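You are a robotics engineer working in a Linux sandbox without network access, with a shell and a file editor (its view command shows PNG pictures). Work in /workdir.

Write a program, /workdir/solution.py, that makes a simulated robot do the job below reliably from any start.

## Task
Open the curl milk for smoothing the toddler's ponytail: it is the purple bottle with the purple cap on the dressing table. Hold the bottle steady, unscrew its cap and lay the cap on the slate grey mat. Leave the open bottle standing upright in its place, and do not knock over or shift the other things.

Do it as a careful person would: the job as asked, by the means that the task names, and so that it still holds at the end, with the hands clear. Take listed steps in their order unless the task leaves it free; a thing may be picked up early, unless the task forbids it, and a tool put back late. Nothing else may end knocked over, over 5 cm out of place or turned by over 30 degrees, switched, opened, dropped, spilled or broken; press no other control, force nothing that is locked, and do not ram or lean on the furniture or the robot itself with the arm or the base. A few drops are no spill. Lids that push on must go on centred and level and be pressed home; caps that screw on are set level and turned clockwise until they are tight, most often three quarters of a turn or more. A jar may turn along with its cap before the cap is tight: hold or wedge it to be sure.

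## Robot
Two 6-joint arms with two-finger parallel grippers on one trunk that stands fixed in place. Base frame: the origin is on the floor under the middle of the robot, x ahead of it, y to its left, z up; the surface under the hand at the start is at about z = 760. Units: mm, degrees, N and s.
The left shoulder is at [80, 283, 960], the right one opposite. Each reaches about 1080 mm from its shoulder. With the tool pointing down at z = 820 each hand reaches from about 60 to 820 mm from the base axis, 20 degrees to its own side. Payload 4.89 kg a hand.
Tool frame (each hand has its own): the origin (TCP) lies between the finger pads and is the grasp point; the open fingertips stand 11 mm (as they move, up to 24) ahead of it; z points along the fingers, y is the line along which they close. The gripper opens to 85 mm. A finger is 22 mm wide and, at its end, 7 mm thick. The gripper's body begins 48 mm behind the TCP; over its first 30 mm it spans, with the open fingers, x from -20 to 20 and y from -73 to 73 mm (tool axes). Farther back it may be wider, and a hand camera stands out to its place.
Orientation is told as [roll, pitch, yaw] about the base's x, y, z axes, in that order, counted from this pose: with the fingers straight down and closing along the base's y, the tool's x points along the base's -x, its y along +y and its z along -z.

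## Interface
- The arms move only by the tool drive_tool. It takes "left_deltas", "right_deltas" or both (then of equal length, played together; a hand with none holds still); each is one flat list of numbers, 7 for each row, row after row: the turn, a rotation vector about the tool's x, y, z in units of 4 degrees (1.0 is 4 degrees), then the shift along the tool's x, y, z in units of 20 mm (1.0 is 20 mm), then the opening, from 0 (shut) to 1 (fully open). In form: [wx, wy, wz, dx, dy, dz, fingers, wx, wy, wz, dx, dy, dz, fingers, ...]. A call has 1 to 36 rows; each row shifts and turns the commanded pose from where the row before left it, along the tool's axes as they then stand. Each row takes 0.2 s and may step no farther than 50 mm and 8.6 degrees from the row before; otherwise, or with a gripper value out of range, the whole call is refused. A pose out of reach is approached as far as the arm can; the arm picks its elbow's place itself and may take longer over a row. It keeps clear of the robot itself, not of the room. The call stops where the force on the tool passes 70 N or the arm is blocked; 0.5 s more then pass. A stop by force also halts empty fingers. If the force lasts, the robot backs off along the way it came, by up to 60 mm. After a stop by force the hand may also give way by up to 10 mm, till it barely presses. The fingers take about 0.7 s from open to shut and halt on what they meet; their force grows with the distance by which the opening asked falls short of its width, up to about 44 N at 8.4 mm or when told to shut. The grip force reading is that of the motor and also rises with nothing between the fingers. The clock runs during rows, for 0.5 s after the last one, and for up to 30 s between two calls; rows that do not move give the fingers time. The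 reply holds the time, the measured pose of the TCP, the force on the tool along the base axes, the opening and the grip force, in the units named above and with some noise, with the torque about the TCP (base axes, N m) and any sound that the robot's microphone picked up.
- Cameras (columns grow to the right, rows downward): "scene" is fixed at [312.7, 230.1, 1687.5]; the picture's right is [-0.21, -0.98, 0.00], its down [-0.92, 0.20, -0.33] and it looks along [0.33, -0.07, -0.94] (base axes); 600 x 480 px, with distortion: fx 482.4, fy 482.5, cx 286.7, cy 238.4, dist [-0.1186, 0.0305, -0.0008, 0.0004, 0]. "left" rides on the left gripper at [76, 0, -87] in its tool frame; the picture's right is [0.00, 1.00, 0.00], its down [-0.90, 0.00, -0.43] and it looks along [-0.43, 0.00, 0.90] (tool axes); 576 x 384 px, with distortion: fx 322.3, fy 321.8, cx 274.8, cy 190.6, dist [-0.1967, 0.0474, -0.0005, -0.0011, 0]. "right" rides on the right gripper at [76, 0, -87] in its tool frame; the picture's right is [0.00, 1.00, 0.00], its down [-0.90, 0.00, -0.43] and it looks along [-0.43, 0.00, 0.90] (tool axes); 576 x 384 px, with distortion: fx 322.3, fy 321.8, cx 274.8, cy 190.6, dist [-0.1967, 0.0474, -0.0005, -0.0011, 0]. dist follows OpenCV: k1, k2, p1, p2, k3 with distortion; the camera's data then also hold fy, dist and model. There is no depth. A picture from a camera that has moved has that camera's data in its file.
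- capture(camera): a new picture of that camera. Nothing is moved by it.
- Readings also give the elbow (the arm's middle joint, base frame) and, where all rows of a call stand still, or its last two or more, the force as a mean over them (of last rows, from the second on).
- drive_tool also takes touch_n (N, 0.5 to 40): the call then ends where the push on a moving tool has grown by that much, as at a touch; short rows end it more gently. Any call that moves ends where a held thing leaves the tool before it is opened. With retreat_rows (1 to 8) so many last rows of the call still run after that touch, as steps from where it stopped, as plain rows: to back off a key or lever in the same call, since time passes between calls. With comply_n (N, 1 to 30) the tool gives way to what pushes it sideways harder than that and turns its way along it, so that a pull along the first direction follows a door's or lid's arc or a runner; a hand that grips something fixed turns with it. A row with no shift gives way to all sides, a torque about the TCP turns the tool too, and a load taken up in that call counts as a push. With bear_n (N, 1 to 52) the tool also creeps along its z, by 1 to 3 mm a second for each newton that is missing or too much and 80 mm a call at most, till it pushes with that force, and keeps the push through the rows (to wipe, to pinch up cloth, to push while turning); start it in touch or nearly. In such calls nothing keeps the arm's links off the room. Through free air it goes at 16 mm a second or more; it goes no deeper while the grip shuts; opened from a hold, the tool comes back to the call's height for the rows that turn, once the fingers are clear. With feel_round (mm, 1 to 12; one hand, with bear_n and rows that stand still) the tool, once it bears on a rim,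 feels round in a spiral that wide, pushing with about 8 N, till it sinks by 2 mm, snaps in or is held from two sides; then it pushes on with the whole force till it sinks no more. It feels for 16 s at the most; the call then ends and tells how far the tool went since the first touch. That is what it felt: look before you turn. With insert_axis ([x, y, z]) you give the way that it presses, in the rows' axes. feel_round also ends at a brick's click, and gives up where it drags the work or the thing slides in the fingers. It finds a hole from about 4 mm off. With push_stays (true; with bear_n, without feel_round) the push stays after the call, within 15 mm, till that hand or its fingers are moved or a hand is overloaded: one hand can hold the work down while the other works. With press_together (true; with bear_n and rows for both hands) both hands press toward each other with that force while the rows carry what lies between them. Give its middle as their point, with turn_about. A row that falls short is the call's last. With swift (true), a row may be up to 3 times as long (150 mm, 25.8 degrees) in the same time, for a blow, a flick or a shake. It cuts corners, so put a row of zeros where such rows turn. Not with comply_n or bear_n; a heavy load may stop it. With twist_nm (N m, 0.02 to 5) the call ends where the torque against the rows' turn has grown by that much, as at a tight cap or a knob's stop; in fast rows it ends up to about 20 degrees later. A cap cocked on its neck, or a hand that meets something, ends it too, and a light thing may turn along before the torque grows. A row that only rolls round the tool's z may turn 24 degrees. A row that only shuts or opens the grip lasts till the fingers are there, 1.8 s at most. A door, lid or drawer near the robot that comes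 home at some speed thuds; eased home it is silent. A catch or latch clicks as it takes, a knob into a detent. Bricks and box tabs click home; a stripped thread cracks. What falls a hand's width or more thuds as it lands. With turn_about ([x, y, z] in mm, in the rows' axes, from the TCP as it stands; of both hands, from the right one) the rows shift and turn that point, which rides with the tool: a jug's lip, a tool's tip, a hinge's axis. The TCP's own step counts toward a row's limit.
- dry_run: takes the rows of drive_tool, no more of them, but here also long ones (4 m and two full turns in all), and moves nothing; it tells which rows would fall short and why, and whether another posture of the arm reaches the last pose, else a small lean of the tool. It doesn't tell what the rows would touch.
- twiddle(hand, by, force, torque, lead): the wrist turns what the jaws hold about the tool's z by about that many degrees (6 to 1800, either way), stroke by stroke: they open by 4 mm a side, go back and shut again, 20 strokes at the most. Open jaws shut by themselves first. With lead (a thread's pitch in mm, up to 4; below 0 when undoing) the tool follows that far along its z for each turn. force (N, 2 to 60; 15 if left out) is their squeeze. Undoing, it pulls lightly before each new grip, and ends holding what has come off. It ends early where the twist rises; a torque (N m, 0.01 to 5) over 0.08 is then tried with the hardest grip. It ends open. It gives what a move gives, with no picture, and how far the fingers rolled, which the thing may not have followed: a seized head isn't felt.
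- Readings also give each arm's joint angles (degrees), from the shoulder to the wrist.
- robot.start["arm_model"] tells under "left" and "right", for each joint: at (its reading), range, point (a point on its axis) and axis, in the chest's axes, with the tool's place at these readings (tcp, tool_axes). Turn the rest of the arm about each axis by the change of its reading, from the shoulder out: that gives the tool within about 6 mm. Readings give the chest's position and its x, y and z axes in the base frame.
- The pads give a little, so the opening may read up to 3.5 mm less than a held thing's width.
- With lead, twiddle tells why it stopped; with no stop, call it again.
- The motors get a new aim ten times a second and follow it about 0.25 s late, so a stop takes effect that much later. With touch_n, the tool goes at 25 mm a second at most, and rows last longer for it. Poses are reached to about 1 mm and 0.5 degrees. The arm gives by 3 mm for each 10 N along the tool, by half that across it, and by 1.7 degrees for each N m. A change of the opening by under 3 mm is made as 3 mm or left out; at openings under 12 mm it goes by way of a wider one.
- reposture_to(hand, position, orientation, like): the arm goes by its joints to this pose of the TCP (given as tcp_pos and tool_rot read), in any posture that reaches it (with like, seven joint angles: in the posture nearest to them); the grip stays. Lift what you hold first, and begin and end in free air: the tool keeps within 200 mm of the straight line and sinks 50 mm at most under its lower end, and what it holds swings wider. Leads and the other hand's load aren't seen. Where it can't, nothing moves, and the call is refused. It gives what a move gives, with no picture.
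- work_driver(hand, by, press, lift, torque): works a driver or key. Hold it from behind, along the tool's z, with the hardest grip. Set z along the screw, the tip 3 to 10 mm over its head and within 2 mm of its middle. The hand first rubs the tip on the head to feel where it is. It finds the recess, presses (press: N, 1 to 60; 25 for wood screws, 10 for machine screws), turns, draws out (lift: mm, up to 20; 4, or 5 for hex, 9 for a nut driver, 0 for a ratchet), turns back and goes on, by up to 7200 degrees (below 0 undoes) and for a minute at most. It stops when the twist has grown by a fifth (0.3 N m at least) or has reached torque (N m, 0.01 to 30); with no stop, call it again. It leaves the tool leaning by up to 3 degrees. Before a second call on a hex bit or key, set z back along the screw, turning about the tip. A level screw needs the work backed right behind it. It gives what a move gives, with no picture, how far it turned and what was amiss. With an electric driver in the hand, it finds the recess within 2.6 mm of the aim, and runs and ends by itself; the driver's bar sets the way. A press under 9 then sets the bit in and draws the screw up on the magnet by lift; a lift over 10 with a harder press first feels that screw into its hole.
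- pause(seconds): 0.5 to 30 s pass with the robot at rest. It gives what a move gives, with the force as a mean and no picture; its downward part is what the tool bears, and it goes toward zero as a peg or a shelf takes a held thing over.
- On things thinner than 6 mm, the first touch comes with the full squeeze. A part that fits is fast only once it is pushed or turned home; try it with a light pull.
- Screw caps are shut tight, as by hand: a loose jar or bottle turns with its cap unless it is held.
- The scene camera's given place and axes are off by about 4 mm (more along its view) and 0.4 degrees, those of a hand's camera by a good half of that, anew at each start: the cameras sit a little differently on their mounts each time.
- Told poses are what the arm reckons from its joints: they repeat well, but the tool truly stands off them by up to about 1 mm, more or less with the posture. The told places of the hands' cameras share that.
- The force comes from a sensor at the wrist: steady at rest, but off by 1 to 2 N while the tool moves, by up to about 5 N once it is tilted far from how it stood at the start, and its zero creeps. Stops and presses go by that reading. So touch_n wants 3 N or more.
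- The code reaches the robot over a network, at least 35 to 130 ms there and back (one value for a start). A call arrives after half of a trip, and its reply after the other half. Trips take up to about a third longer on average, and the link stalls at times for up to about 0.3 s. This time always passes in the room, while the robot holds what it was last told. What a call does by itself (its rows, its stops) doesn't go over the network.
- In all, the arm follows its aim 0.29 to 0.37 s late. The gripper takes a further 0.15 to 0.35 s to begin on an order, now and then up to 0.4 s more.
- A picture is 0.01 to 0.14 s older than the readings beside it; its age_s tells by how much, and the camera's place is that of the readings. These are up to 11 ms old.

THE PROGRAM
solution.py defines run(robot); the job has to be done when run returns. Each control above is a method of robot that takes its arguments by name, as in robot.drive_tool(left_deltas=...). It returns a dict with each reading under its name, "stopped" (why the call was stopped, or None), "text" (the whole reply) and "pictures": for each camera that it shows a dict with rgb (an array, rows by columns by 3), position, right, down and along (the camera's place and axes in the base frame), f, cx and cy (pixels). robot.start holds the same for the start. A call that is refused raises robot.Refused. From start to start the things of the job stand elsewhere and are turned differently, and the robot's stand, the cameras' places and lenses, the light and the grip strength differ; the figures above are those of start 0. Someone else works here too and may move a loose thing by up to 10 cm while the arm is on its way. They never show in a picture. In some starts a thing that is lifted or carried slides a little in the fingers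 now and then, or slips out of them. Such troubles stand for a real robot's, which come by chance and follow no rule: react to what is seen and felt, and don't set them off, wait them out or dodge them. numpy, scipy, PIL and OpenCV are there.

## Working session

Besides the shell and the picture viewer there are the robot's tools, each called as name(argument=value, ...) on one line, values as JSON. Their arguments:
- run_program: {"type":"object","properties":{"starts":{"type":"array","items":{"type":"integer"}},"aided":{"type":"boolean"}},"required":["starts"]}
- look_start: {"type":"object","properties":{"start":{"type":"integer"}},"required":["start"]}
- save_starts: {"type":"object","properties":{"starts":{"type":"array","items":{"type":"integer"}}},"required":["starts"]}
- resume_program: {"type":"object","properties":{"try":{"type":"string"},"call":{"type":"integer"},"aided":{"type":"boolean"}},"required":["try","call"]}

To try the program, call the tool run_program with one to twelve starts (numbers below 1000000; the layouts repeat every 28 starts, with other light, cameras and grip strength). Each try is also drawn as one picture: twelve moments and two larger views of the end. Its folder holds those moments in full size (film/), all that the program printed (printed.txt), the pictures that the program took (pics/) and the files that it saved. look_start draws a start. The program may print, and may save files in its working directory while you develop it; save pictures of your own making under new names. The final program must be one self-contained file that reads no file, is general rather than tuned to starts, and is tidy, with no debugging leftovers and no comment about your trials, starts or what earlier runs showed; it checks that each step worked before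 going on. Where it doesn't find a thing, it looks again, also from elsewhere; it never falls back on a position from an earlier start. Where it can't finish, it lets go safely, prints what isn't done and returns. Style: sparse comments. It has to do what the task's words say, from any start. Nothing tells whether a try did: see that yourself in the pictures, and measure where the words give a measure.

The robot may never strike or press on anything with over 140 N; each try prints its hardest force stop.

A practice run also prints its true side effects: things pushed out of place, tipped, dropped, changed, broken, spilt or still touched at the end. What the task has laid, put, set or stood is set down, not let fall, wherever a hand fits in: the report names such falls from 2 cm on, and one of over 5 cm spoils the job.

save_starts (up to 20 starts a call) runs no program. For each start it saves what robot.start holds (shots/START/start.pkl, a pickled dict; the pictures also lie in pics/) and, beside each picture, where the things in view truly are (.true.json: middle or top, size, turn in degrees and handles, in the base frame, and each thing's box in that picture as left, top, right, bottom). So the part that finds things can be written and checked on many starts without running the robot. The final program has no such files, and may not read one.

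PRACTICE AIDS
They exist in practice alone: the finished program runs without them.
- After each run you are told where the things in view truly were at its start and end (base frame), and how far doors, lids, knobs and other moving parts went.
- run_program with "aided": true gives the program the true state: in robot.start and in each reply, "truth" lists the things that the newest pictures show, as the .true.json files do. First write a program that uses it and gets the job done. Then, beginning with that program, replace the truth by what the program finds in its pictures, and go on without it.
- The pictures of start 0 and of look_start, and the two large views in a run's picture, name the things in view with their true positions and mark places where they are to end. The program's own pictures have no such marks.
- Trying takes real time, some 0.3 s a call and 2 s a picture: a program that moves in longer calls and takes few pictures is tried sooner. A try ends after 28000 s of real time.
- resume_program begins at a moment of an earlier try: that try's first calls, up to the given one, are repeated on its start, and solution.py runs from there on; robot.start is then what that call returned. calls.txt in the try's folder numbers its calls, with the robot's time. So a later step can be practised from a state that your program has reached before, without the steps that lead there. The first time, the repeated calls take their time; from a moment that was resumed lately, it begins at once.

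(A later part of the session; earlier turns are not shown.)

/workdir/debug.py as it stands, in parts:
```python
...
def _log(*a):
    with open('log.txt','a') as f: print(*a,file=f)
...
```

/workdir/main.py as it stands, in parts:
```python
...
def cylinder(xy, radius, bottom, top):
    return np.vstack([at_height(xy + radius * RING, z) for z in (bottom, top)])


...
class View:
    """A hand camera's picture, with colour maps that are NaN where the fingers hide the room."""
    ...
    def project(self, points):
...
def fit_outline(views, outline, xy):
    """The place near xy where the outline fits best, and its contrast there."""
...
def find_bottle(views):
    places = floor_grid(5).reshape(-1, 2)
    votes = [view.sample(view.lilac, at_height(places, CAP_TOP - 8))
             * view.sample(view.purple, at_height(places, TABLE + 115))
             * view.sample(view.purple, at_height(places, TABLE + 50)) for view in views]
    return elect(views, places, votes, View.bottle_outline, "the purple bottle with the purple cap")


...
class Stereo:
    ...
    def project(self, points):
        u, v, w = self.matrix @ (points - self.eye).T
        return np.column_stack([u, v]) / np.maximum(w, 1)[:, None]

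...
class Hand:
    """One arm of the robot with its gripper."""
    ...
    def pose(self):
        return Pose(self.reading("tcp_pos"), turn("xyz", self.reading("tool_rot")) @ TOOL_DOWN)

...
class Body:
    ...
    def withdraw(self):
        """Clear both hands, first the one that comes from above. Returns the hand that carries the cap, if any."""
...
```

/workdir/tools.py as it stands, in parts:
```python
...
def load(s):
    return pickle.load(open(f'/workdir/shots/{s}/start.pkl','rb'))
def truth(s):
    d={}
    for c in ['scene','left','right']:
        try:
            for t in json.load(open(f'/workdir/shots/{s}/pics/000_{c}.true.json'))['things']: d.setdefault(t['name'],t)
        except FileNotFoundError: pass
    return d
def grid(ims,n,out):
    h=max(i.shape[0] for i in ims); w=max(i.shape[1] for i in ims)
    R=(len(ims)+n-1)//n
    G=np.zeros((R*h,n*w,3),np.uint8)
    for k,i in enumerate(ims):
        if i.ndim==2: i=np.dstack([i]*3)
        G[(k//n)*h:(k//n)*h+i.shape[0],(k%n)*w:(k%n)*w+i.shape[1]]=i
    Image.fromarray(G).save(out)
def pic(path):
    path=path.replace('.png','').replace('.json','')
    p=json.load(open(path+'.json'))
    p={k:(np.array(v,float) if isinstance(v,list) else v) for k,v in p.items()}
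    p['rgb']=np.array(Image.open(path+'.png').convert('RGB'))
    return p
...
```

```bash
cd /workdir && cmp main.py solution.py && ls runs/014_start214 && cut -c1-200 runs/014_start214/calls.txt | sed -n 36,80p; cat debug.py; cat tools.py
```

```text
calls.txt
film
film.png
pics
printed.txt
solution.py
36 28.2 s drive_tool
37 28.2 s capture
38 28.3 s capture
39 29.8 s drive_tool
40 29.8 s capture
41 29.9 s capture
42 31.4 s drive_tool
43 31.4 s capture
44 31.5 s capture
45 33.0 s drive_tool
46 33.1 s capture
47 33.1 s capture
48 36.6 s drive_tool
49 71.7 s drive_tool
50 71.8 s capture
51 74.5 s drive_tool
52 74.5 s capture
53 77.3 s drive_tool
54 77.3 s capture
55 80.1 s drive_tool
56 80.1 s capture
57 82.6 s drive_tool
58 82.7 s capture
59 85.0 s drive_tool
60 85.1 s capture
61 87.2 s drive_tool
62 89.1 s drive_tool
63 95.4 s drive_tool
64 97.7 s drive_tool
65 97.7 s capture
66 98.8 s drive_tool
67 101.8 s drive_tool
68 103.9 s drive_tool
69 110.2 s drive_tool
70 112.3 s drive_tool
71 114.2 s drive_tool
72 116.2 s drive_tool
73 118.7 s drive_tool
74 124.6 s drive_tool
75 126.5 s drive_tool
76 129.0 s drive_tool
77 129.0 s capture
78 129.1 s capture
79 130.8 s drive_tool
80 130.8 s capture


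import sys as _sys, pickle as _pk
np.set_printoptions(suppress=True,precision=1,linewidth=200)
def _log(*a):
    with open('log.txt','a') as f: print(*a,file=f)
_drive=Body.drive
def _d(self,paths,**g):
    who=[]; f=_sys._getframe(1)
    while f and f.f_code.co_name not in('work','run'): who.append(f.f_code.co_name); f=f.f_back
    try: return _drive(self,paths,**g)
    finally:
        for h,p in paths.items():
            e=Rotation.from_matrix(p[-1].R@h.pose().R.T).as_rotvec(degrees=True)
            if 'survey' in who and not self.state['stopped'] and h.name=='right': continue
            _log(' ',self.state['clock'],'.'.join(w for w in who[::-1] if w not in('move','follow')),h.name[0],len(p),h.pose().p,'err',h.pose().p-p[-1].p,e,'F',h.reading('force'),'w',h.reading('grip_width'),h.reading('grip_force'),(self.state['stopped'] or '').replace('the force on the tool changed by as much as was asked','TOUCH').split('; the commanded')[0], [l for l in self.state['text'].split('\n') if not l.startswith(('left_','right_','chest','clock','stopped')) and 'joints allow' not in l] or '')
Body.drive=_d
def _wrap(name,fmt):
    f=globals()[name]
    def g(*a,**k):
        r=f(*a,**k); _log('*',name,fmt(a,r)); return r
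    globals()[name]=g
_wrap('fit_outline',lambda a,r:f'{a[1].__name__} {len(a[0])} {a[2]} {r[0]} d={np.linalg.norm(a[2]-r[0]):.1f} c={r[1]:.2f}')
_wrap('find_mat',lambda a,r:(len(r),r.mean(0)))
_wrap('is_capped',lambda a,r:r)
for _n in ('plan_hold','plan_unscrew','plan_lay','plan_pick'): _wrap(_n,lambda a,r:f'{r.score:.0f} gap {r.gap:.0f} {r.choice}')
_sw=Job.share_work
def _s(self):
    r=_sw(self); _log('* CHOSEN',r[0].name,f'hold {r[2].gap:.0f} {r[2].choice[1:]} unscrew {r[3].gap:.0f} {r[3].choice[1:]}'); return r
Job.share_work=_s
_bm=View.bare_mat
def _b(self,xy):
    r=_bm(self,xy); _log(f'* bare {r:.2f}'); return r
View.bare_mat=_b
def _si(self,*a): _log('SETBACK',*a); Exception.__init__(self,*a)
Setback.__init__=_si
_k=[0]; _ri=Room.__init__; _mr=Job.map_room
def _r(self,P,sh): self.P=P.astype(np.float32); _ri(self,P,sh)
def _m(self,*a):
    _mr(self,*a); _pk.dump((self.room.P,self.spots,self.bottle),open(f'room{_k[0]}.pkl','wb')); _k[0]+=1
Room.__init__=_r; Job.map_room=_m
import pickle, json, numpy as np, cv2
from PIL import Image
def load(s):
    return pickle.load(open(f'/workdir/shots/{s}/start.pkl','rb'))
def truth(s):
    d={}
    for c in ['scene','left','right']:
        try:
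            for t in json.load(open(f'/workdir/shots/{s}/pics/000_{c}.true.json'))['things']: d.setdefault(t['name'],t)
        except FileNotFoundError: pass
    return d
def grid(ims,n,out):
    h=max(i.shape[0] for i in ims); w=max(i.shape[1] for i in ims)
    R=(len(ims)+n-1)//n
    G=np.zeros((R*h,n*w,3),np.uint8)
    for k,i in enumerate(ims):
        if i.ndim==2: i=np.dstack([i]*3)
        G[(k//n)*h:(k//n)*h+i.shape[0],(k%n)*w:(k%n)*w+i.shape[1]]=i
    Image.fromarray(G).save(out)
def pic(path):
    path=path.replace('.png','').replace('.json','')
    p=json.load(open(path+'.json'))
    p={k:(np.array(v,float) if isinstance(v,list) else v) for k,v in p.items()}
    p['rgb']=np.array(Image.open(path+'.png').convert('RGB'))
    return p
def show(run,names,n=3,out='/workdir/pics/v.png',scale=1):
    ims=[]
    for k in names:
        im=pic(f'/workdir/runs/{run}/pics/{k}')['rgb'].copy()
        cv2.putText(im,k,(5,20),0,.6,(255,255,0),1)
        ims.append(cv2.resize(im,None,fx=scale,fy=scale,interpolation=cv2.INTER_AREA))
    grid(ims,n,out)
```

View /workdir/runs/014_start214/film.png

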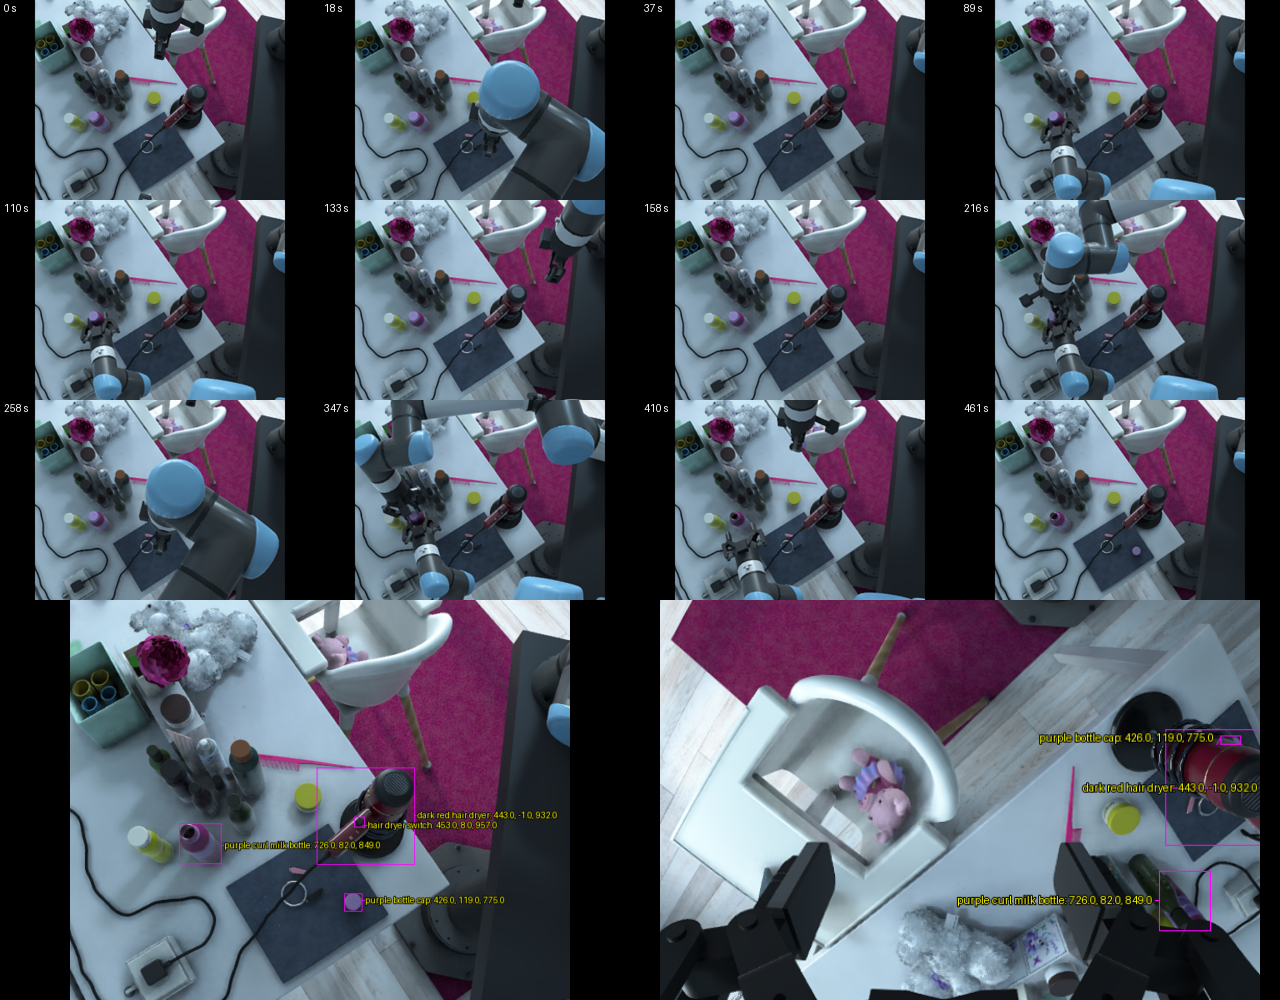

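```bash
cd /workdir && cp main.py main_v5.py && cat > stopcheck.py <<'EOF'

_ap=Hand.approach
def _a(self,pose,what):
    try: return _ap(self,pose,what)
    except Setback:
        _log('TEXT',self.body.state['text'])
        _log('AIM',pose.p,pose.R.round(3).tolist())
        r=self.body.robot.pause(seconds=1); _log('PAUSE',r['text'])
        for c in ('left','right','scene'):
            r=self.body.robot.capture(camera=c)
            _log('TRUTH',c,[t for t in (r.get('truth') or []) if 'purple' in str(t)])
        self.body.withdraw()
        raise SystemExit
Hand.approach=_a
_run=run
def run(robot):
    try: _run(robot)
    except SystemExit: pass
EOF
cat main.py debug.py stopcheck.py > solution.py; ls runs/014_start214/pics | grep png | tr '\n' ' '
```

```text
000_left.png 000_right.png 000_scene.png 005_left.png 006_right.png 008_left.png 009_right.png 012_left.png 013_right.png 015_left.png 016_right.png 018_left.png 019_right.png 022_left.png 023_right.png 025_left.png 026_right.png 028_left.png 029_right.png 032_left.png 033_right.png 035_left.png 036_right.png 038_left.png 039_right.png 042_left.png 043_right.png 045_left.png 046_right.png 048_left.png 049_right.png 051_left.png 052_right.png 057_left.png 059_left.png 062_left.png 064_left.png 067_left.png 069_left.png 076_right.png 092_left.png 093_right.png 095_left.png 096_right.png 099_left.png 100_right.png 102_left.png 103_right.png 105_left.png 106_right.png 108_left.png 109_right.png 111_left.png 112_right.png 115_left.png 116_right.png 118_left.png 119_right.png 121_left.png 122_right.png 124_left.png 125_right.png 127_left.png 128_right.png 131_left.png 132_right.png 134_left.png 135_right.png 137_left.png 138_right.png 143_left.png 145_left.png 147_left.png 149_left.png 152_left.png 154_left.png 160_right.png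 174_left.png 175_right.png 177_left.png 178_right.png 180_left.png 181_right.png 183_left.png 184_right.png 186_left.png 187_right.png 190_left.png 191_right.png 193_left.png 194_right.png 196_left.png 197_right.png 199_left.png 200_right.png 202_left.png 203_right.png 205_left.png 206_right.png 208_left.png 209_right.png 211_left.png 212_right.png 215_left.png 216_right.png 218_left.png 219_right.png 223_left.png 225_left.png 227_left.png 229_left.png 231_left.png 233_left.png 239_right.png 272_left.png 275_right.png 285_right.png 286_right.png 
```

run_program(starts=[214], aided=true)

```text
start 214: the program ran to its end; ended at 129 s after 79 calls; force stops 0; side effects: none; picture: runs/015_start214/film.png
truly, at the start (base frame, mm): purple curl milk bottle middle [727.0, 83.0, 849.0], turned -48.0 degrees; slate grey heat mat top [474.0, 106.0, 765.0], turned -45.0 degrees; brown bottle cap middle [671.0, -70.0, 953.0], turned -15.0 degrees; hair dryer switch middle [453.0, 8.0, 957.0], slid to -0.0 (shut 0.0, open 24.0); dark red hair dryer middle [443.0, -1.0, 932.0], turned 55.0 degrees; black bottle cap middle [667.0, 11.0, 917.0], turned -80.0 degrees; spray can button middle [752.0, -87.0, 908.0], slid to -0.0 (shut 0.0, open 3.0); pine green shampoo bottle middle [671.0, -70.0, 861.0], turned -15.0 degrees; yellow jar lid middle [554.0, -64.0, 791.0], turned -15.0 degrees; grey balm cap middle [709.0, -61.0, 839.0], turned -15.0 degrees; black bottle cap middle [748.0, -4.0, 889.0], turned 105.0 degrees; yellow-lidded pomade jar middle [554.0, -64.0, 777.0], turned -15.0 degrees; black bottle cap middle [793.0, -23.0, 909.0], turned -115.0 degrees; purple bottle cap middle [727.0, 83.0, 931.0], turned -48.0 degrees; dark olive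 lotion bottle middle [667.0, 11.0, 844.0], turned -80.0 degrees; pink silk peony middle [870.0, -219.0, 937.0], turned -18.0 degrees
truly, at the end (base frame, mm): purple curl milk bottle middle [727.0, 83.0, 849.0], turned -48.0 degrees; slate grey heat mat top [474.0, 106.0, 765.0], turned -45.0 degrees; dark red hair dryer middle [443.0, -1.0, 932.0], turned 55.0 degrees; hair dryer switch middle [453.0, 8.0, 957.0], slid to -0.0 (shut 0.0, open 24.0)
truly, parts that move: hair dryer switch slides from 0 (shut) to 24 (open) mm: -0 at the start, -0 to -0 on the way, -0 at the end; spray can button slides from 0 (shut) to 3 (open) mm: -0 at the start, -0 to -0 on the way, -0 at the end
```

```bash
cd /workdir && cp main.py solution.py; grep -v ' survey' runs/015_start214/log.txt | cut -c1-420; ls runs/015_start214/pics | grep png | tail -6
```

```text
  2.7 withdraw.park.travel l 9 [ 379.8  356.6 1150. ] err [-0.3 -0.4  0. ] [0. 0. 0.] F [ 0.6 -0.2 -0.1] w 85.1 0.1  
  6.2 withdraw.park.travel r 13 [ 380.1 -357.4 1150.5] err [ 0.  -0.4  0.5] [ 0.2  0.  -0.1] F [0.3 0.2 0.3] w 85.1 0.0  
* find_mat (21, array([491.4, 157.9]))
* fit_outline bottle_outline 13 [735  90] [731.  82.] d=8.9 c=0.51
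* plan_hold 4 gap 20 (array([731.,  82.]), 305, 30, 95)
* plan_unscrew 14 gap 28 (array([731.,  82.]), 130, 0)
* plan_lay -30 gap 4 (array([485, 180]), 330, 0)
* plan_unscrew 14 gap 27 (array([731.,  82.]), 290, 8)
* plan_lay -15 gap 4 (array([440, 135]), 75, 8)
* plan_unscrew 14 gap 27 (array([731.,  82.]), 110, -8)
* plan_lay -14 gap 4 (array([440, 135]), 255, -8)
* plan_unscrew 11 gap 26 (array([731.,  82.]), 270, 16)
* plan_lay 1 gap 17 (array([425, 120]), 75, 16)
* plan_unscrew 11 gap 26 (array([731.,  82.]), 90, -16)
* plan_lay 1 gap 17 (array([425, 120]), 255, -16)
* plan_unscrew 11 gap 27 (array([731.,  82.]), 270, 24)
* plan_lay 4 gap 19 (array([425, 120]), 75, 24)
* plan_unscrew 9 gap 27 (array([731.,  82.]), 90, -24)
* plan_lay 4 gap 19 (array([425, 120]), 255, -24)
* plan_hold -inf gap -inf None
* CHOSEN left hold 20 (305, 30, 95) unscrew 27 (270, 24)
  72.3 open_bottle.hold_bottle.travel l 21 [ 698.3  130.1 1019.3] err [0.1 1.3 1.3] [ 0.4  0.  -0.4] F [0.5 0.9 0.4] w 85.1 0.0  
* fit_outline body_outline 1 [731.  82.] [728.4  79.9] d=3.3 c=0.46
  75.1 open_bottle.hold_bottle._a.approach.feel l 9 [698.9 128.2 975. ] err [ 0.7 -0.6  0.3] [-0.2 -0.1  0.3] F [0.8 1.1 0.2] w 85.1 0.0  
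* fit_outline body_outline 1 [731.  82.] [726.6  83.4] d=4.6 c=0.58
  77.8 open_bottle.hold_bottle._a.approach.feel l 9 [698.5 129.  931.4] err [0.3 0.2 0.1] [-0.2 -0.1 -0.3] F [0.5 1.2 0.1] w 85.1 0.1  
* fit_outline body_outline 1 [731.  82.] [731.6  76.1] d=5.9 c=0.54
  80.6 open_bottle.hold_bottle._a.approach.feel l 9 [698.3 129.1 887.8] err [ 0.1  0.3 -0.2] [0.3 0.1 0.2] F [0.9 1.  0. ] w 85.1 0.0  
* fit_outline body_outline 1 [731.  82.] [733.6  73.1] d=9.3 c=0.58
  83.2 open_bottle.hold_bottle._a.approach.feel l 8 [715.8  98.3 873. ] err [ 0.1 -0.3  0. ] [-0.3  0.2 -0.1] F [ 1.3  1.3 -0.2] w 85.1 0.1  
* fit_outline body_outline 1 [733.6  73.1] [732.   75.4] d=2.8 c=0.56
  85.3 open_bottle.hold_bottle._a.approach.feel l 6 [730.7  77.2 858. ] err [ 0.1 -0.2  0. ] [-0.3  0.2 -0.1] F [0.9 1.5 0.4] w 85.1 0.1  
* fit_outline body_outline 1 [733.6  73.1] [731.6  76.1] d=3.6 c=0.60
  87.5 open_bottle.hold_bottle.grip l 3 [730.7  77.4 858. ] err [0.  0.2 0. ] [ 0.5 -0.3 -0. ] F [0.8 1.3 0.6] w 60.4 0.0  
  89.4 open_bottle.hold_bottle.grip l 3 [730.7  77.6 858.1] err [0.  0.2 0.1] [0.1 0.  0.1] F [0.9 1.7 0.8] w 49.0 38.0  
  95.7 open_bottle.unscrew.travel r 27 [ 729.4   65.7 1005.6] err [ 2.2 -1.   1.9] [-0.1  0.3  0.1] F [ 0.3 -0.6  0.1] w 85.1 0.1  
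  98.0 open_bottle.unscrew.grip r 3 [ 729.4   65.7 1005.5] err [ 0.   0.  -0.1] [0. 0. 0.] F [ 0.1 -0.7  0. ] w 46.0 0.1  
* fit_outline cap_outline 1 [733.6  73.1] [728.3  86. ] d=13.9 c=0.60
  99.1 open_bottle.unscrew.go r 1 [ 724.7   68.5 1003.8] err [-0.8 -0.2  0.1] [ 0.  -0.1  0.2] F [ 0.  -1.1  0. ] w 46.4 0.1  
  102.1 open_bottle.unscrew._a.approach.feel r 12 [725.   68.9 960.8] err [-0.5  0.2 12.1] [ 0.  -0.3 -0.4] F [-0.7 -0.5  0. ] w 46.4 0.7 stopped in row 12 (right hand): TOUCH 
SETBACK the right hand was stopped on its way to the cap
TEXT clock: 102.1
left_tcp_pos: [730.8, 77.5, 858.1]
left_tool_rot: [-0.6, -60.1, -54.4]
left_force: [1.3, 1.0, -0.2]
left_ft_torque: [-0.17, 0.11, -0.12]
left_grip_width: 49.0
left_grip_force: 37.5
left_joint angles: [3.7, 46.7, 0.0, 105.4, 199.5, 47.4, -31.5]
left_elbow: [367.9, 392.9, 1250.9]
right_tcp_pos: [725.0, 68.9, 960.8]
right_tool_rot: [-0.2, 23.8, -134.7]
right_force: [-0.7, -0.5, 0.0]
right_ft_torque: [0.04, 0.02, 0.04]
right_grip_width: 46.4
right_grip_force: 0.7
right_joint angles: [24.5, 38.1, 0.0, 74.5, 134.9, 81.5, 160.8]
right_elbow: [296.1, -304.9, 1293.9]
right joints allow a turn about the tool's z of: [10.0, -330.0]
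chest position: [0.1, 0.0, 960.1]
chest axes: [[1.0, 0.0, 0.0], [0.0, 1.0, 0.0], [0.0, 0.0, 1.0]]
stopped in row 12 (right hand): the force on the tool changed by as much as was asked; the commanded pose now lies on the row's line, as far along as the tool got
AIM [725.5  68.7 948.7] [[0.646, 0.707, 0.288], [0.646, -0.707, 0.288], [0.407, 0.0, -0.914]]
PAUSE clock: 103.7
left_tcp_pos: [730.7, 77.5, 858.1]
left_tool_rot: [-0.6, -60.1, -54.4]
left_force: [1.0, 0.9, 0.1]
left_mean force: [1.05, 0.96, 0.04]
left_ft_torque: [-0.16, 0.11, -0.13]
left_grip_width: 49.0
left_grip_force: 37.5
left_joint angles: [3.8, 46.7, 0.0, 105.4, 199.6, 47.4, -31.5]
left_elbow: [367.9, 392.9, 1250.9]
right_tcp_pos: [725.2, 68.9, 961.1]
right_tool_rot: [-0.2, 23.9, -134.7]
right_force: [0.0, -0.6, 0.0]
right_mean force: [-0.45, -0.49, -0.17]
right_ft_torque: [0.08, 0.05, 0.06]
right_grip_width: 46.4
right_grip_force: 0.2
right_joint angles: [24.5, 38.1, 0.0, 74.4, 135.0, 81.6, 160.8]
right_elbow: [296.1, -304.9, 1293.9]
chest position: [0.1, 0.0, 960.1]
chest axes: [[1.0, 0.0, 0.0], [0.0, 1.0, 0.0], [0.0, 0.0, 1.0]]
TRUTH left [{'name': 'purple curl milk bottle', 'centre': [727.0, 83.0, 849.0], 'size': [52.0, 52.0, 178.0], 'yaw': -48.0, 'tilt': 0, 'foot_top_z': [760.0, 938.0]}, {'name': 'purple bottle cap', 'centre': [727.0, 83.0, 932.0], 'size': [32.0, 32.0, 20.0], 'yaw': -48.0, 'tilt': 0, 'foot_top_z': [921.0, 942.0]}]
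TRUTH right [{'name': 'purple curl milk bottle', 'centre': [727.0, 83.0, 849.0], 'size': [52.0, 52.0, 178.0], 'yaw': -48.0, 'tilt': 0, 'foot_top_z': [760.0, 938.0]}, {'name': 'purple bottle cap', 'centre': [727.0, 83.0, 932.0], 'size': [32.0, 32.0, 20.0], 'yaw': -48.0, 'tilt': 0, 'foot_top_z': [921.0, 942.0]}]
TRUTH scene [{'name': 'purple curl milk bottle', 'centre': [727.0, 83.0, 849.0], 'size': [52.0, 52.0, 178.0], 'yaw': -48.0, 'tilt': 0, 'foot_top_z': [760.0, 938.0]}, {'name': 'purple bottle cap', 'centre': [727.0, 83.0, 932.0], 'size': [32.0, 32.0, 20.0], 'yaw': -48.0, 'tilt': 0, 'foot_top_z': [921.0, 942.0]}]
  105.9 open_bottle.unscrew._a.withdraw.park.back_out.go r 6 [ 725.7   68.7 1003.3] err [ 0.2 -0.  -0.4] [-0.1  0.1 -0. ] F [-0.4 -0.4 -0.5] w 46.4 0.1  
  112.2 open_bottle.unscrew._a.withdraw.park.travel r 27 [ 378.1 -355.1 1149.2] err [-2.   1.9 -0.8] [0.  0.1 0.4] F [-0.6  0.1  0.3] w 46.4 0.0  
  114.3 open_bottle.unscrew._a.withdraw.grip r 3 [ 378.5 -355.9 1149.4] err [ 0.4 -0.8  0.2] [0. 0. 0.] F [-0.8  0.   0.1] w 85.1 0.0  
  116.2 open_bottle.unscrew._a.withdraw.park.back_out.grip l 3 [730.7  77.6 858.1] err [0. 0. 0.] [0. 0. 0.] F [0.9 1.  0.1] w 56.2 0.1  
  118.2 open_bottle.unscrew._a.withdraw.park.back_out.grip l 3 [730.6  77.6 858.1] err [-0.1  0.   0. ] [0. 0. 0.] F [0.8 1.1 0.1] w 78.3 0.1  
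  120.7 open_bottle.unscrew._a.withdraw.park.back_out.go l 8 [701.2 120.8 887.3] err [ 0.4  0.9 -0.7] [-0.   0.   0.1] F [1.1 0.9 0.1] w 78.3 0.0  
  126.6 open_bottle.unscrew._a.withdraw.park.travel l 25 [ 380.5  356.6 1150.5] err [ 0.4 -0.4  0.5] [-0.  -0.1  0.2] F [ 0.3 -0.7 -0.2] w 78.3 0.1  
  128.5 open_bottle.unscrew._a.withdraw.grip l 3 [ 380.5  356.6 1150.5] err [0. 0. 0.] [0. 0. 0.] F [ 0.4 -0.7  0. ] w 85.1 0.0  
067_left.png
069_left.png
076_right.png
081_left.png
082_right.png
083_scene.png
```

```bash
cd /workdir && cmp main.py solution.py; cat > t60.py <<'EOF'
import numpy as np, cv2
from tools import *
import main as M
ims=[]
for k,op,ests in (('064_left',85,[(733.6,73.1),(727,83)]),('069_left',85,[(731.6,76.1),(727,83)]),('076_right',46,[(731.8,75.1),(727,83)]),('082_right',46,[(731.8,75.1),(727,83)])):
    v=M.View(pic(f'runs/015_start214/pics/{k}'),op); im=cv2.resize(v.rgb,None,fx=1.5,fy=1.5)
    for xy,c in zip(ests,((255,0,0),(0,255,0))):
        xy=np.array(xy,float)
        P=M.cylinder(xy,26,765,882) if 'left' in k else M.cylinder(xy,16,915,941)
        h=cv2.convexHull((v.project(P)*1.5).astype(np.int32)); cv2.polylines(im,[h],True,c,1)
    ims.append(im)
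grid(ims,2,'pics/v.png')
EOF
python t60.py; ls runs | tr '\n' ' '; ls runs/014_start214/pics | grep -v png | head; ls shots | tr '\n' ' '; nproc; free -g
```

```text
003_start5 004_start0 004_start2 005_start17 005_start7 006_start100 006_start101 006_start102 006_start103 006_start104 006_start105 006_start106 006_start107 006_start108 006_start109 006_start110 006_start111 007_start116 007_start119 007_start124 007_start130 007_start132 007_start136 008_start140 008_start144 008_start146 008_start152 008_start157 008_start158 008_start161 008_start165 009_start0 009_start12 009_start21 009_start24 009_start25 009_start4 009_start6 010_start17 010_start24 011_start12 011_start16 011_start18 011_start24 011_start26 011_start27 012_start196 012_start197 012_start198 012_start199 012_start200 012_start201 012_start202 013_start203 013_start204 013_start205 013_start206 013_start207 013_start208 013_start209 014_start210 014_start211 014_start212 014_start213 014_start214 014_start215 014_start216 015_start214 000_left.json
000_right.json
000_scene.json
005_left.json
006_right.json
008_left.json
009_right.json
012_left.json
013_right.json
015_left.json
0 1 10 11 12 13 14 15 16 17 18 19 2 20 21 22 23 24 25 26 27 28 29 3 30 31 32 33 34 35 36 37 38 39 4 5 6 7 8 9 2
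               total        used        free      shared  buff/cache   available
Mem:               3           0           3           0           0           3
Swap:              0           0           0
```

View /workdir/pics/v.png

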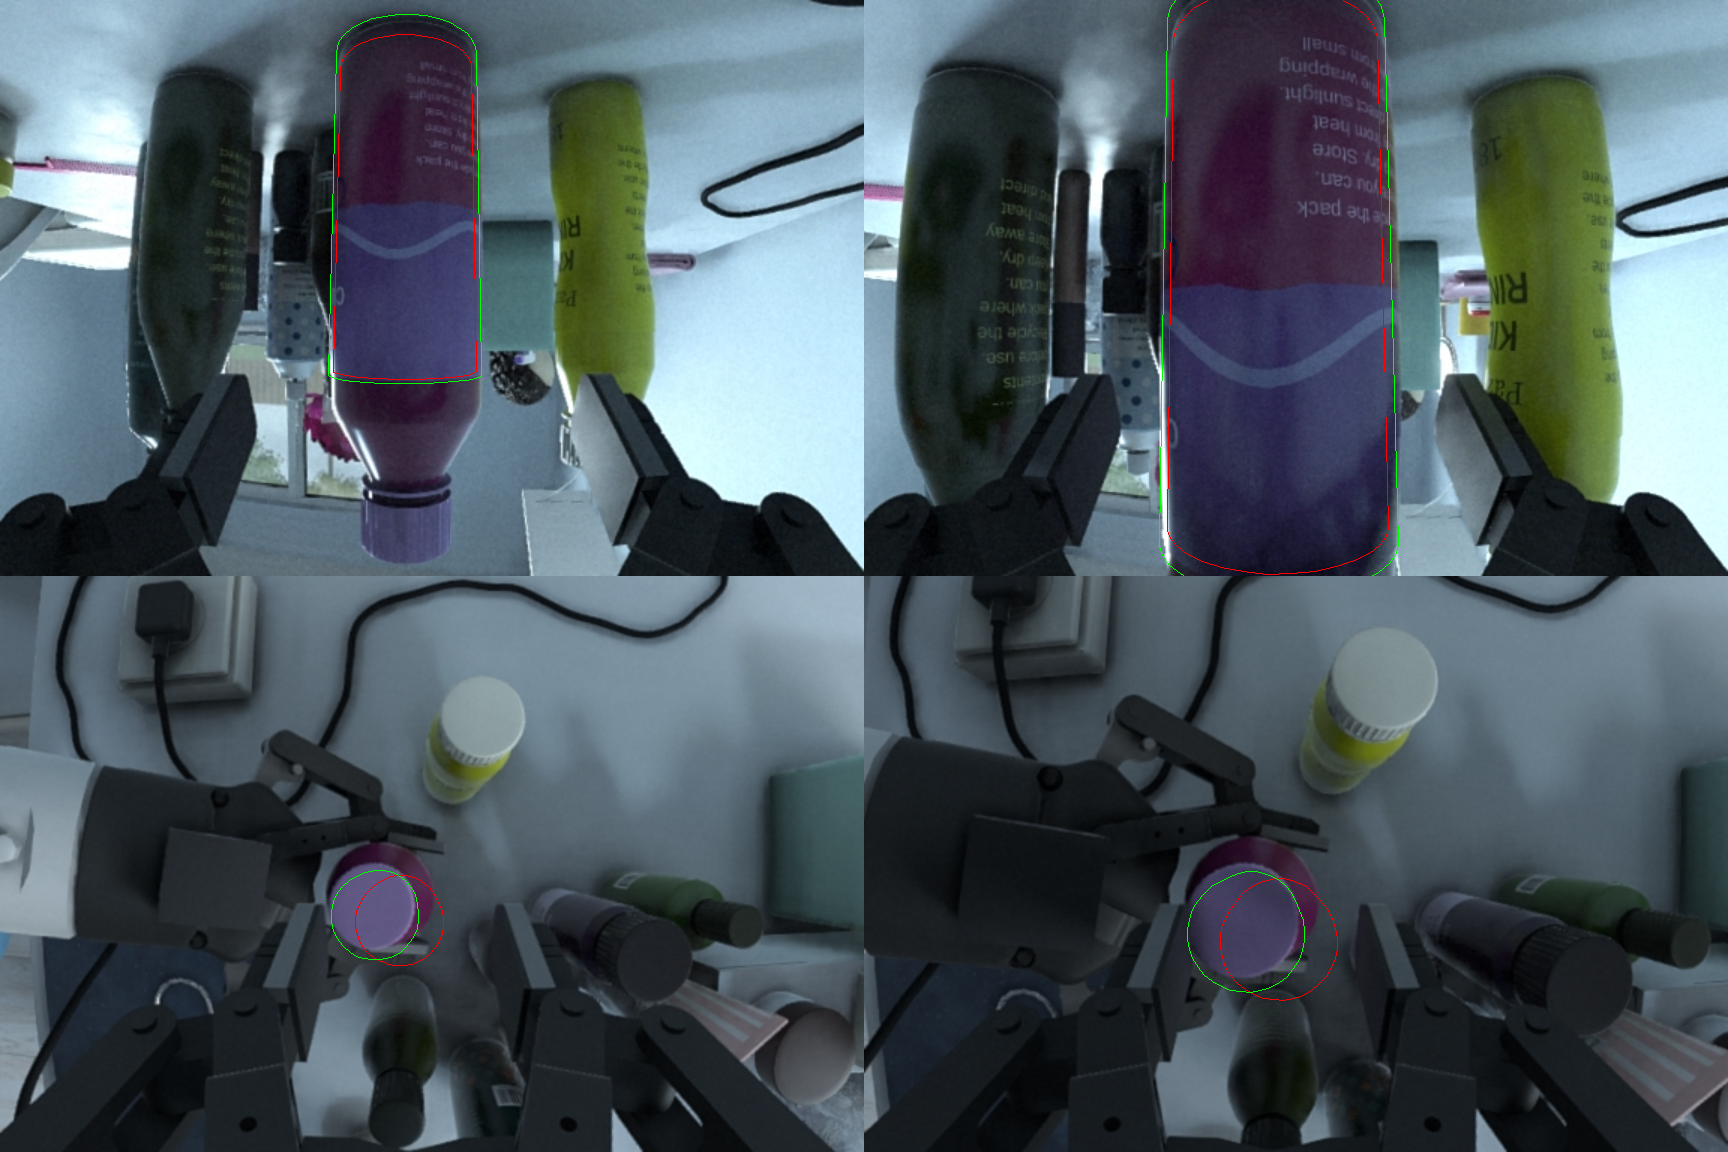

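```bash
cd /workdir && cat > t61.py <<'EOF'
import numpy as np, glob, os, sys, pickle
from tools import *
import main as M
np.set_printoptions(suppress=True,precision=1,linewidth=200,floatmode='fixed',sign=' ')
def parts(run):
    s=int(run.split('start')[1])
    fs=sorted(f for f in glob.glob(f'{run}/pics/*.png') if not os.path.basename(f).startswith('000'))
    if len(fs)<37: return None
    hold=fs[30:36]; cap=fs[36]
    sides={f.split('_')[-1] for f in hold}
    if len(sides)!=1 or cap.split('_')[-1] in sides: return None
    T=np.array(truth(s%28)['purple curl milk bottle']['centre'][:2])
    return s,T,fs[:30],hold,cap
def runs():
    seen=set()
    for run in sorted(glob.glob('runs/*'))[::-1]:
        p=parts(run)
        if p and p[0] not in seen: seen.add(p[0]); yield p
if __name__=='__main__':
    out=[]
    for s,T,sv,hold,cap in runs():
        b=M.find_bottle([M.View(pic(f),85) for f in sv])
        hv=[M.View(pic(f),85) for f in hold]
        d=T-hv[3].eye[:2]; d/=np.linalg.norm(d); A=np.array([d,[-d[1],d[0]]])
        h=[M.fit_outline([v],M.View.body_outline,b)[0] for v in hv]
        j=M.fit_outline(hv[:4],M.View.body_outline,b)[0]
        cv=M.View(pic(cap),46); c,cc=M.fit_outline([cv],M.View.cap_outline,h[3])
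        r=cv.axes[:2,0]; r=r/np.linalg.norm(r); B=np.array([r,[-r[1],r[0]]])
        print(f'{s:4d}',hold[0][-8:-4],'survey',A@(b-T),'hold',A@(h[3]-T),'last',A@(h[5]-T),'joint',A@(j-T),'cap',A@(c-T),'capcam',B@(c-T),f'{cc:.2f}',flush=True)
        out.append((s,T,A,B,b,h,j,c,cc))
    pickle.dump(out,open('est.pkl','wb'))
EOF
timeout 570 python t61.py
```

```text
 214 left survey [ 3.9  2.2] hold [12.7 -0.7] last [ 9.3 -0.6] joint [ 8.7 -0.7] cap [-0.9  2.2] capcam [-0.5  2.3] 0.60
 216 left survey [ 1.2  1.4] hold [ 4.0 -0.7] last [ 2.4 -0.4] joint [ 3.3 -0.8] cap [-0.8 -1.1] capcam [-1.2 -0.6] 0.83
 215 ight survey [ 3.3 -3.7] hold [ 7.9  2.2] last [ 7.5  1.9] joint [ 6.6  2.0] cap [-1.0  3.8] capcam [-2.2 -3.3] 0.53
 213 ight survey [-1.0 -1.9] hold [ 1.3  0.6] last [ 3.5  0.9] joint [ 1.9  0.5] cap [-0.1 -1.2] capcam [ 1.0 -0.5] 0.69
 212 ight survey [ 0.1 -1.3] hold [-1.9 -2.4] last [-1.1 -2.1] joint [-3.3 -1.8] cap [ 1.6 -0.2] capcam [-1.1  1.2] 0.78
 211 left survey [-0.6 -2.3] hold [ 1.7 -1.8] last [ 0.5 -1.8] joint [ 1.4 -2.4] cap [ 0.8 -0.8] capcam [-0.6  1.0] 0.78
 210 ight survey [ 3.7  2.4] hold [ 5.7  1.1] last [ 2.1  1.0] joint [-0.2  1.1] cap [ 3.0  1.5] capcam [-3.2  1.1] 0.46
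 209 ight survey [ 1.9  0.5] hold [ 0.3  0.1] last [ 0.9 -0.5] joint [ 0.3  0.1] cap [ 0.8  2.0] capcam [-2.1  0.5] 0.45
 208 left survey [-0.0  2.0] hold [ 11.9   1.2] last [ 13.0   1.5] joint [ 10.8   1.2] cap [-1.6 -0.2] capcam [ 1.4  0.7] 0.68
 207 ight survey [-0.2 -1.0] hold [ 6.3  1.5] last [ 7.9  1.7] joint [ 4.9  1.4] cap [ 3.5 -1.0] capcam [-2.0  3.0] 0.69
 206 left survey [ 0.0  0.0] hold [ 6.9  0.6] last [ 1.0  0.6] joint [ 1.9  0.5] cap [-4.9 -1.0] capcam [-4.9  0.3] 0.84
 205 left survey [ 0.2  1.5] hold [ 4.1 -0.9] last [ 1.4 -1.0] joint [ 2.7 -1.2] cap [-0.2  0.5] capcam [ 0.2 -0.5] 0.69
 204 left survey [ 3.9 -1.9] hold [ 6.3 -2.6] last [ 5.8 -1.9] joint [ 4.5 -3.0] cap [-2.7 -2.7] capcam [-3.3 -1.9] 0.84
 203 left survey [-0.8 -1.9] hold [-2.9 -1.0] last [-3.6 -0.9] joint [-2.9 -1.4] cap [-0.2 -2.9] capcam [-0.6  2.8] 0.74
 202 ight survey [-2.8  1.8] hold [-1.8 -1.3] last [-1.1 -1.8] joint [-3.7 -1.3] cap [ 3.5  1.0] capcam [-1.2  3.4] 0.45
 201 ight survey [ 0.4  1.3] hold [ 3.2  2.4] last [ 5.1  2.9] joint [ 0.6  2.3] cap [ 1.2  1.6] capcam [-2.0 -0.2] 0.55
 200 left survey [ 0.7 -0.8] hold [ 6.9 -1.1] last [ 8.4 -1.3] joint [ 5.6 -1.3] cap [-3.1 -0.3] capcam [-3.1  0.3] 0.81
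 199 ight survey [ 0.1 -1.7] hold [-0.6 -1.7] last [ 1.0 -1.9] joint [-1.8 -1.5] cap [-1.8  0.8] capcam [ 0.9 -1.7] 0.78
 198 ight survey [-1.5 -2.8] hold [ 3.2  1.2] last [ 4.9  0.9] joint [ 0.3  1.3] cap [-0.8  1.9] capcam [-0.6 -2.0] 0.78
 197 left survey [ 0.4 -5.5] hold [ 1.4 -1.9] last [ 0.6 -2.0] joint [ 0.3 -1.9] cap [-0.2  0.7] capcam [ 0.0 -0.7] 0.86
 196 left survey [ 2.9 -2.5] hold [-0.4 -2.4] last [-0.1 -1.8] joint [-2.1 -2.3] cap [-3.9 -1.4] capcam [-4.2 -0.1] 0.80
  27 ight survey [ 1.7  2.0] hold [-3.4  1.0] last [-0.8  1.3] joint [-2.9  1.1] cap [-1.1  4.3] capcam [-2.6 -3.6] 0.64
  26 ight survey [-3.0 -0.6] hold [ 1.0 -3.9] last [ 1.6 -4.0] joint [-0.0 -3.9] cap [ 2.7 -3.2] capcam [ 0.4  4.2] 0.68
  24 ight survey [-1.4  1.7] hold [-3.4 -0.3] last [-4.8 -0.0] joint [-3.8 -0.1] cap [ 2.5 -0.0] capcam [-1.6  2.0] 0.44
  18 left survey [-1.6 -1.4] hold [ 1.2  0.8] last [-1.0  0.2] joint [ 0.2  0.6] cap [ 0.1  1.1] capcam [ 0.4  1.0] 0.74
  16 ight survey [ 0.1 -1.3] hold [ 7.1 -1.0] last [ 4.8 -1.2] joint [ 3.1 -1.3] cap [ 2.5 -2.7] capcam [ 0.4  3.7] 0.62
  12 left survey [ 3.3 -2.4] hold [ 8.0 -4.4] last [ 8.4 -3.9] joint [ 7.0 -4.4] cap [ 3.5 -4.1] capcam [-4.8  2.5] 0.72
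   4 left survey [ 1.9 -1.3] hold [10.0 -2.7] last [ 7.5 -2.6] joint [ 6.0 -3.1] cap [-1.8 -3.7] capcam [-2.3 -3.3] 0.83
  25 ight survey [-1.3 -1.7] hold [ 1.0  1.3] last [ 3.4  1.3] joint [ 1.0  1.3] cap [ 0.6  0.2] capcam [-0.3  0.5] 0.45
  21 ight survey [ 2.1  0.6] hold [ 0.2  2.0] last [ 1.3  2.1] joint [-2.1  1.7] cap [-1.3  1.2] capcam [-0.6 -1.7] 0.59
   0 left survey [ 1.0 -3.1] hold [ 3.8 -4.1] last [ 3.9 -3.4] joint [ 3.1 -4.1] cap [ 2.8 -5.1] capcam [-0.0  5.8] 0.74
 165 ight survey [-4.8 -1.3] hold [ 2.1 -1.2] last [ 4.1 -1.3] joint [ 2.4 -1.4] cap [ 1.6  0.7] capcam [-1.0  1.4] 0.62
 161 ight survey [-1.2 -1.1] hold [ 3.1 -0.2] last [ 1.4  0.1] joint [-0.2 -0.3] cap [-0.3 -2.3] capcam [ 2.2  0.7] 0.67
 158 left survey [-0.2 -2.0] hold [ 6.5 -1.8] last [ 8.9 -1.4] joint [ 4.8 -1.8] cap [-1.1 -2.6] capcam [-1.5 -2.3] 0.84
 157 ight survey [-1.8 -1.6] hold [ 2.7 -2.1] last [ 3.3 -1.8] joint [ 1.8 -2.2] cap [ 1.2 -2.0] capcam [ 2.3  0.5] 0.68
 152 left survey [ 1.1 -4.1] hold [ 3.0 -5.5] last [ 3.4 -5.1] joint [ 2.0 -5.5] cap [ 0.8 -8.4] capcam [-3.9  7.6] 0.78
 146 ight survey [-2.7 -2.4] hold [-0.3 -0.9] last [ 1.1 -0.8] joint [-0.8 -0.7] cap [-0.7 -2.0] capcam [ 1.6 -1.4] 0.79
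 144 left survey [-1.1 -2.0] hold [ 2.8 -1.2] last [ 4.2 -0.9] joint [ 1.5 -1.4] cap [-3.0  1.4] capcam [-2.8  1.9] 0.85
 140 left survey [-0.6  0.3] hold [ 6.0  0.2] last [ 2.8  0.3] joint [ 1.6  0.0] cap [ 0.3  0.3] capcam [ 0.4  0.2] 0.84
 136 ight survey [ 0.5  3.6] hold [ 4.6 -0.2] last [ 4.6  0.1] joint [ 2.1 -0.1] cap [-1.4 -2.1] capcam [ 2.5  0.0] 0.64
 132 left survey [ 1.1 -0.7] hold [ 8.3 -2.6] last [ 4.6 -2.0] joint [ 8.4 -2.3] cap [ 0.4 -4.0] capcam [-1.3 -3.8] 0.81
 130 left survey [ 1.6 -0.7] hold [ 5.3 -1.3] last [ 7.8 -1.1] joint [ 7.2 -1.9] cap [ 1.5 -2.7] capcam [ 1.1 -2.9] 0.82
 124 left survey [-0.5 -0.9] hold [ 4.9 -1.7] last [ 4.4 -1.2] joint [ 2.8 -1.4] cap [-0.1 -1.9] capcam [-0.6  1.8] 0.72
 119 left survey [ 1.8  0.5] hold [ 4.4  0.9] last [ 4.3  1.3] joint [ 3.4  0.7] cap [ 0.2  3.0] capcam [ 1.1 -2.8] 0.69
 116 left survey [-0.2  1.8] hold [ 8.2  0.5] last [ 7.0  1.1] joint [ 2.9  0.2] cap [-2.2 -0.0] capcam [-2.2  0.2] 0.79
```

```bash
cd /workdir && cat > t62.py <<'EOF'
from t61 import *
E={e[0]:e for e in pickle.load(open('est.pkl','rb'))}
R={}
for s,T,sv,hold,cap in runs():
    _,_,A,B,b,h,j,c,cc=E[s]
    hv=[M.View(pic(f),85) for f in hold]
    R.setdefault('survey',[]).append([*A@(b-T),1])
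    R.setdefault('capcam',[]).append([*A@(c-T),cc])
    for k,v in enumerate(hv):
        for n in ('body_outline','bottle_outline','cap_outline'):
            if k>3 and n!='body_outline': continue
            xy,con=M.fit_outline([v],getattr(M.View,n),b)
            R.setdefault(f'{n} {k}',[]).append([*A@(xy-T),con])
for n in sorted(R):
    a=np.array(R[n]); print(f'{n:18s} depth mean {a[:,0].mean():5.1f} sd {a[:,0].std():4.1f} [{a[:,0].min():5.1f},{a[:,0].max():5.1f}]  lat mean {a[:,1].mean():5.1f} sd {a[:,1].std():4.1f} [{a[:,1].min():5.1f},{a[:,1].max():5.1f}] contrast min {a[:,2].min():.2f} med {np.median(a[:,2]):.2f}')
pickle.dump(R,open('est2.pkl','wb'))
EOF
timeout 570 python t62.py
```

```text
body_outline 0     depth mean   0.1 sd  4.0 [ -9.7, 10.9]  lat mean  -1.0 sd  1.8 [ -5.7,  2.3] contrast min 0.30 med 0.59
body_outline 1     depth mean   0.2 sd  3.6 [ -5.5, 10.4]  lat mean  -1.0 sd  1.8 [ -5.7,  2.1] contrast min 0.45 med 0.65
body_outline 2     depth mean   1.9 sd  3.8 [ -5.2, 10.6]  lat mean  -0.9 sd  1.8 [ -5.3,  2.0] contrast min 0.39 med 0.63
body_outline 3     depth mean   3.6 sd  3.8 [ -3.4, 12.7]  lat mean  -0.8 sd  1.8 [ -5.5,  2.4] contrast min 0.42 med 0.64
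body_outline 4     depth mean   4.3 sd  4.2 [ -3.4, 12.6]  lat mean  -0.8 sd  1.8 [ -5.6,  2.8] contrast min 0.45 med 0.61
body_outline 5     depth mean   3.5 sd  3.6 [ -4.8, 13.0]  lat mean  -0.7 sd  1.7 [ -5.1,  2.9] contrast min 0.46 med 0.59
bottle_outline 0   depth mean  -0.4 sd  4.6 [-10.1, 10.8]  lat mean  -0.9 sd  1.8 [ -5.1,  2.2] contrast min 0.29 med 0.61
bottle_outline 1   depth mean   1.3 sd  6.3 [-10.5, 16.3]  lat mean  -1.0 sd  1.8 [ -5.9,  2.2] contrast min 0.30 med 0.55
bottle_outline 2   depth mean   8.3 sd  4.1 [ -1.5, 15.7]  lat mean  -0.8 sd  1.8 [ -5.2,  2.2] contrast min 0.28 med 0.54
bottle_outline 3   depth mean   3.9 sd  4.9 [-10.2, 14.6]  lat mean  -0.7 sd  1.8 [ -5.6,  2.8] contrast min 0.39 med 0.54
cap_outline 0      depth mean  -0.8 sd  4.8 [-11.0, 11.1]  lat mean  -0.6 sd  1.9 [ -4.2,  3.7] contrast min 0.30 med 0.58
cap_outline 1      depth mean  -0.4 sd  7.3 [-13.4, 17.6]  lat mean  -1.0 sd  2.2 [ -7.2,  3.8] contrast min 0.28 med 0.46
cap_outline 2      depth mean  10.3 sd  6.3 [-15.7, 20.6]  lat mean  -0.7 sd  2.4 [-10.1,  3.1] contrast min 0.13 med 0.53
cap_outline 3      depth mean   1.2 sd  8.3 [-16.4, 15.0]  lat mean  -0.9 sd  2.0 [ -4.8,  3.3] contrast min 0.23 med 0.41
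capcam             depth mean   0.0 sd  2.0 [ -4.9,  3.5]  lat mean  -0.7 sd  2.4 [ -8.4,  4.3] contrast min 0.44 med 0.72
survey             depth mean   0.3 sd  1.9 [ -4.8,  3.9]  lat mean  -0.7 sd  1.9 [ -5.5,  3.6] contrast min 1.00 med 1.00
```

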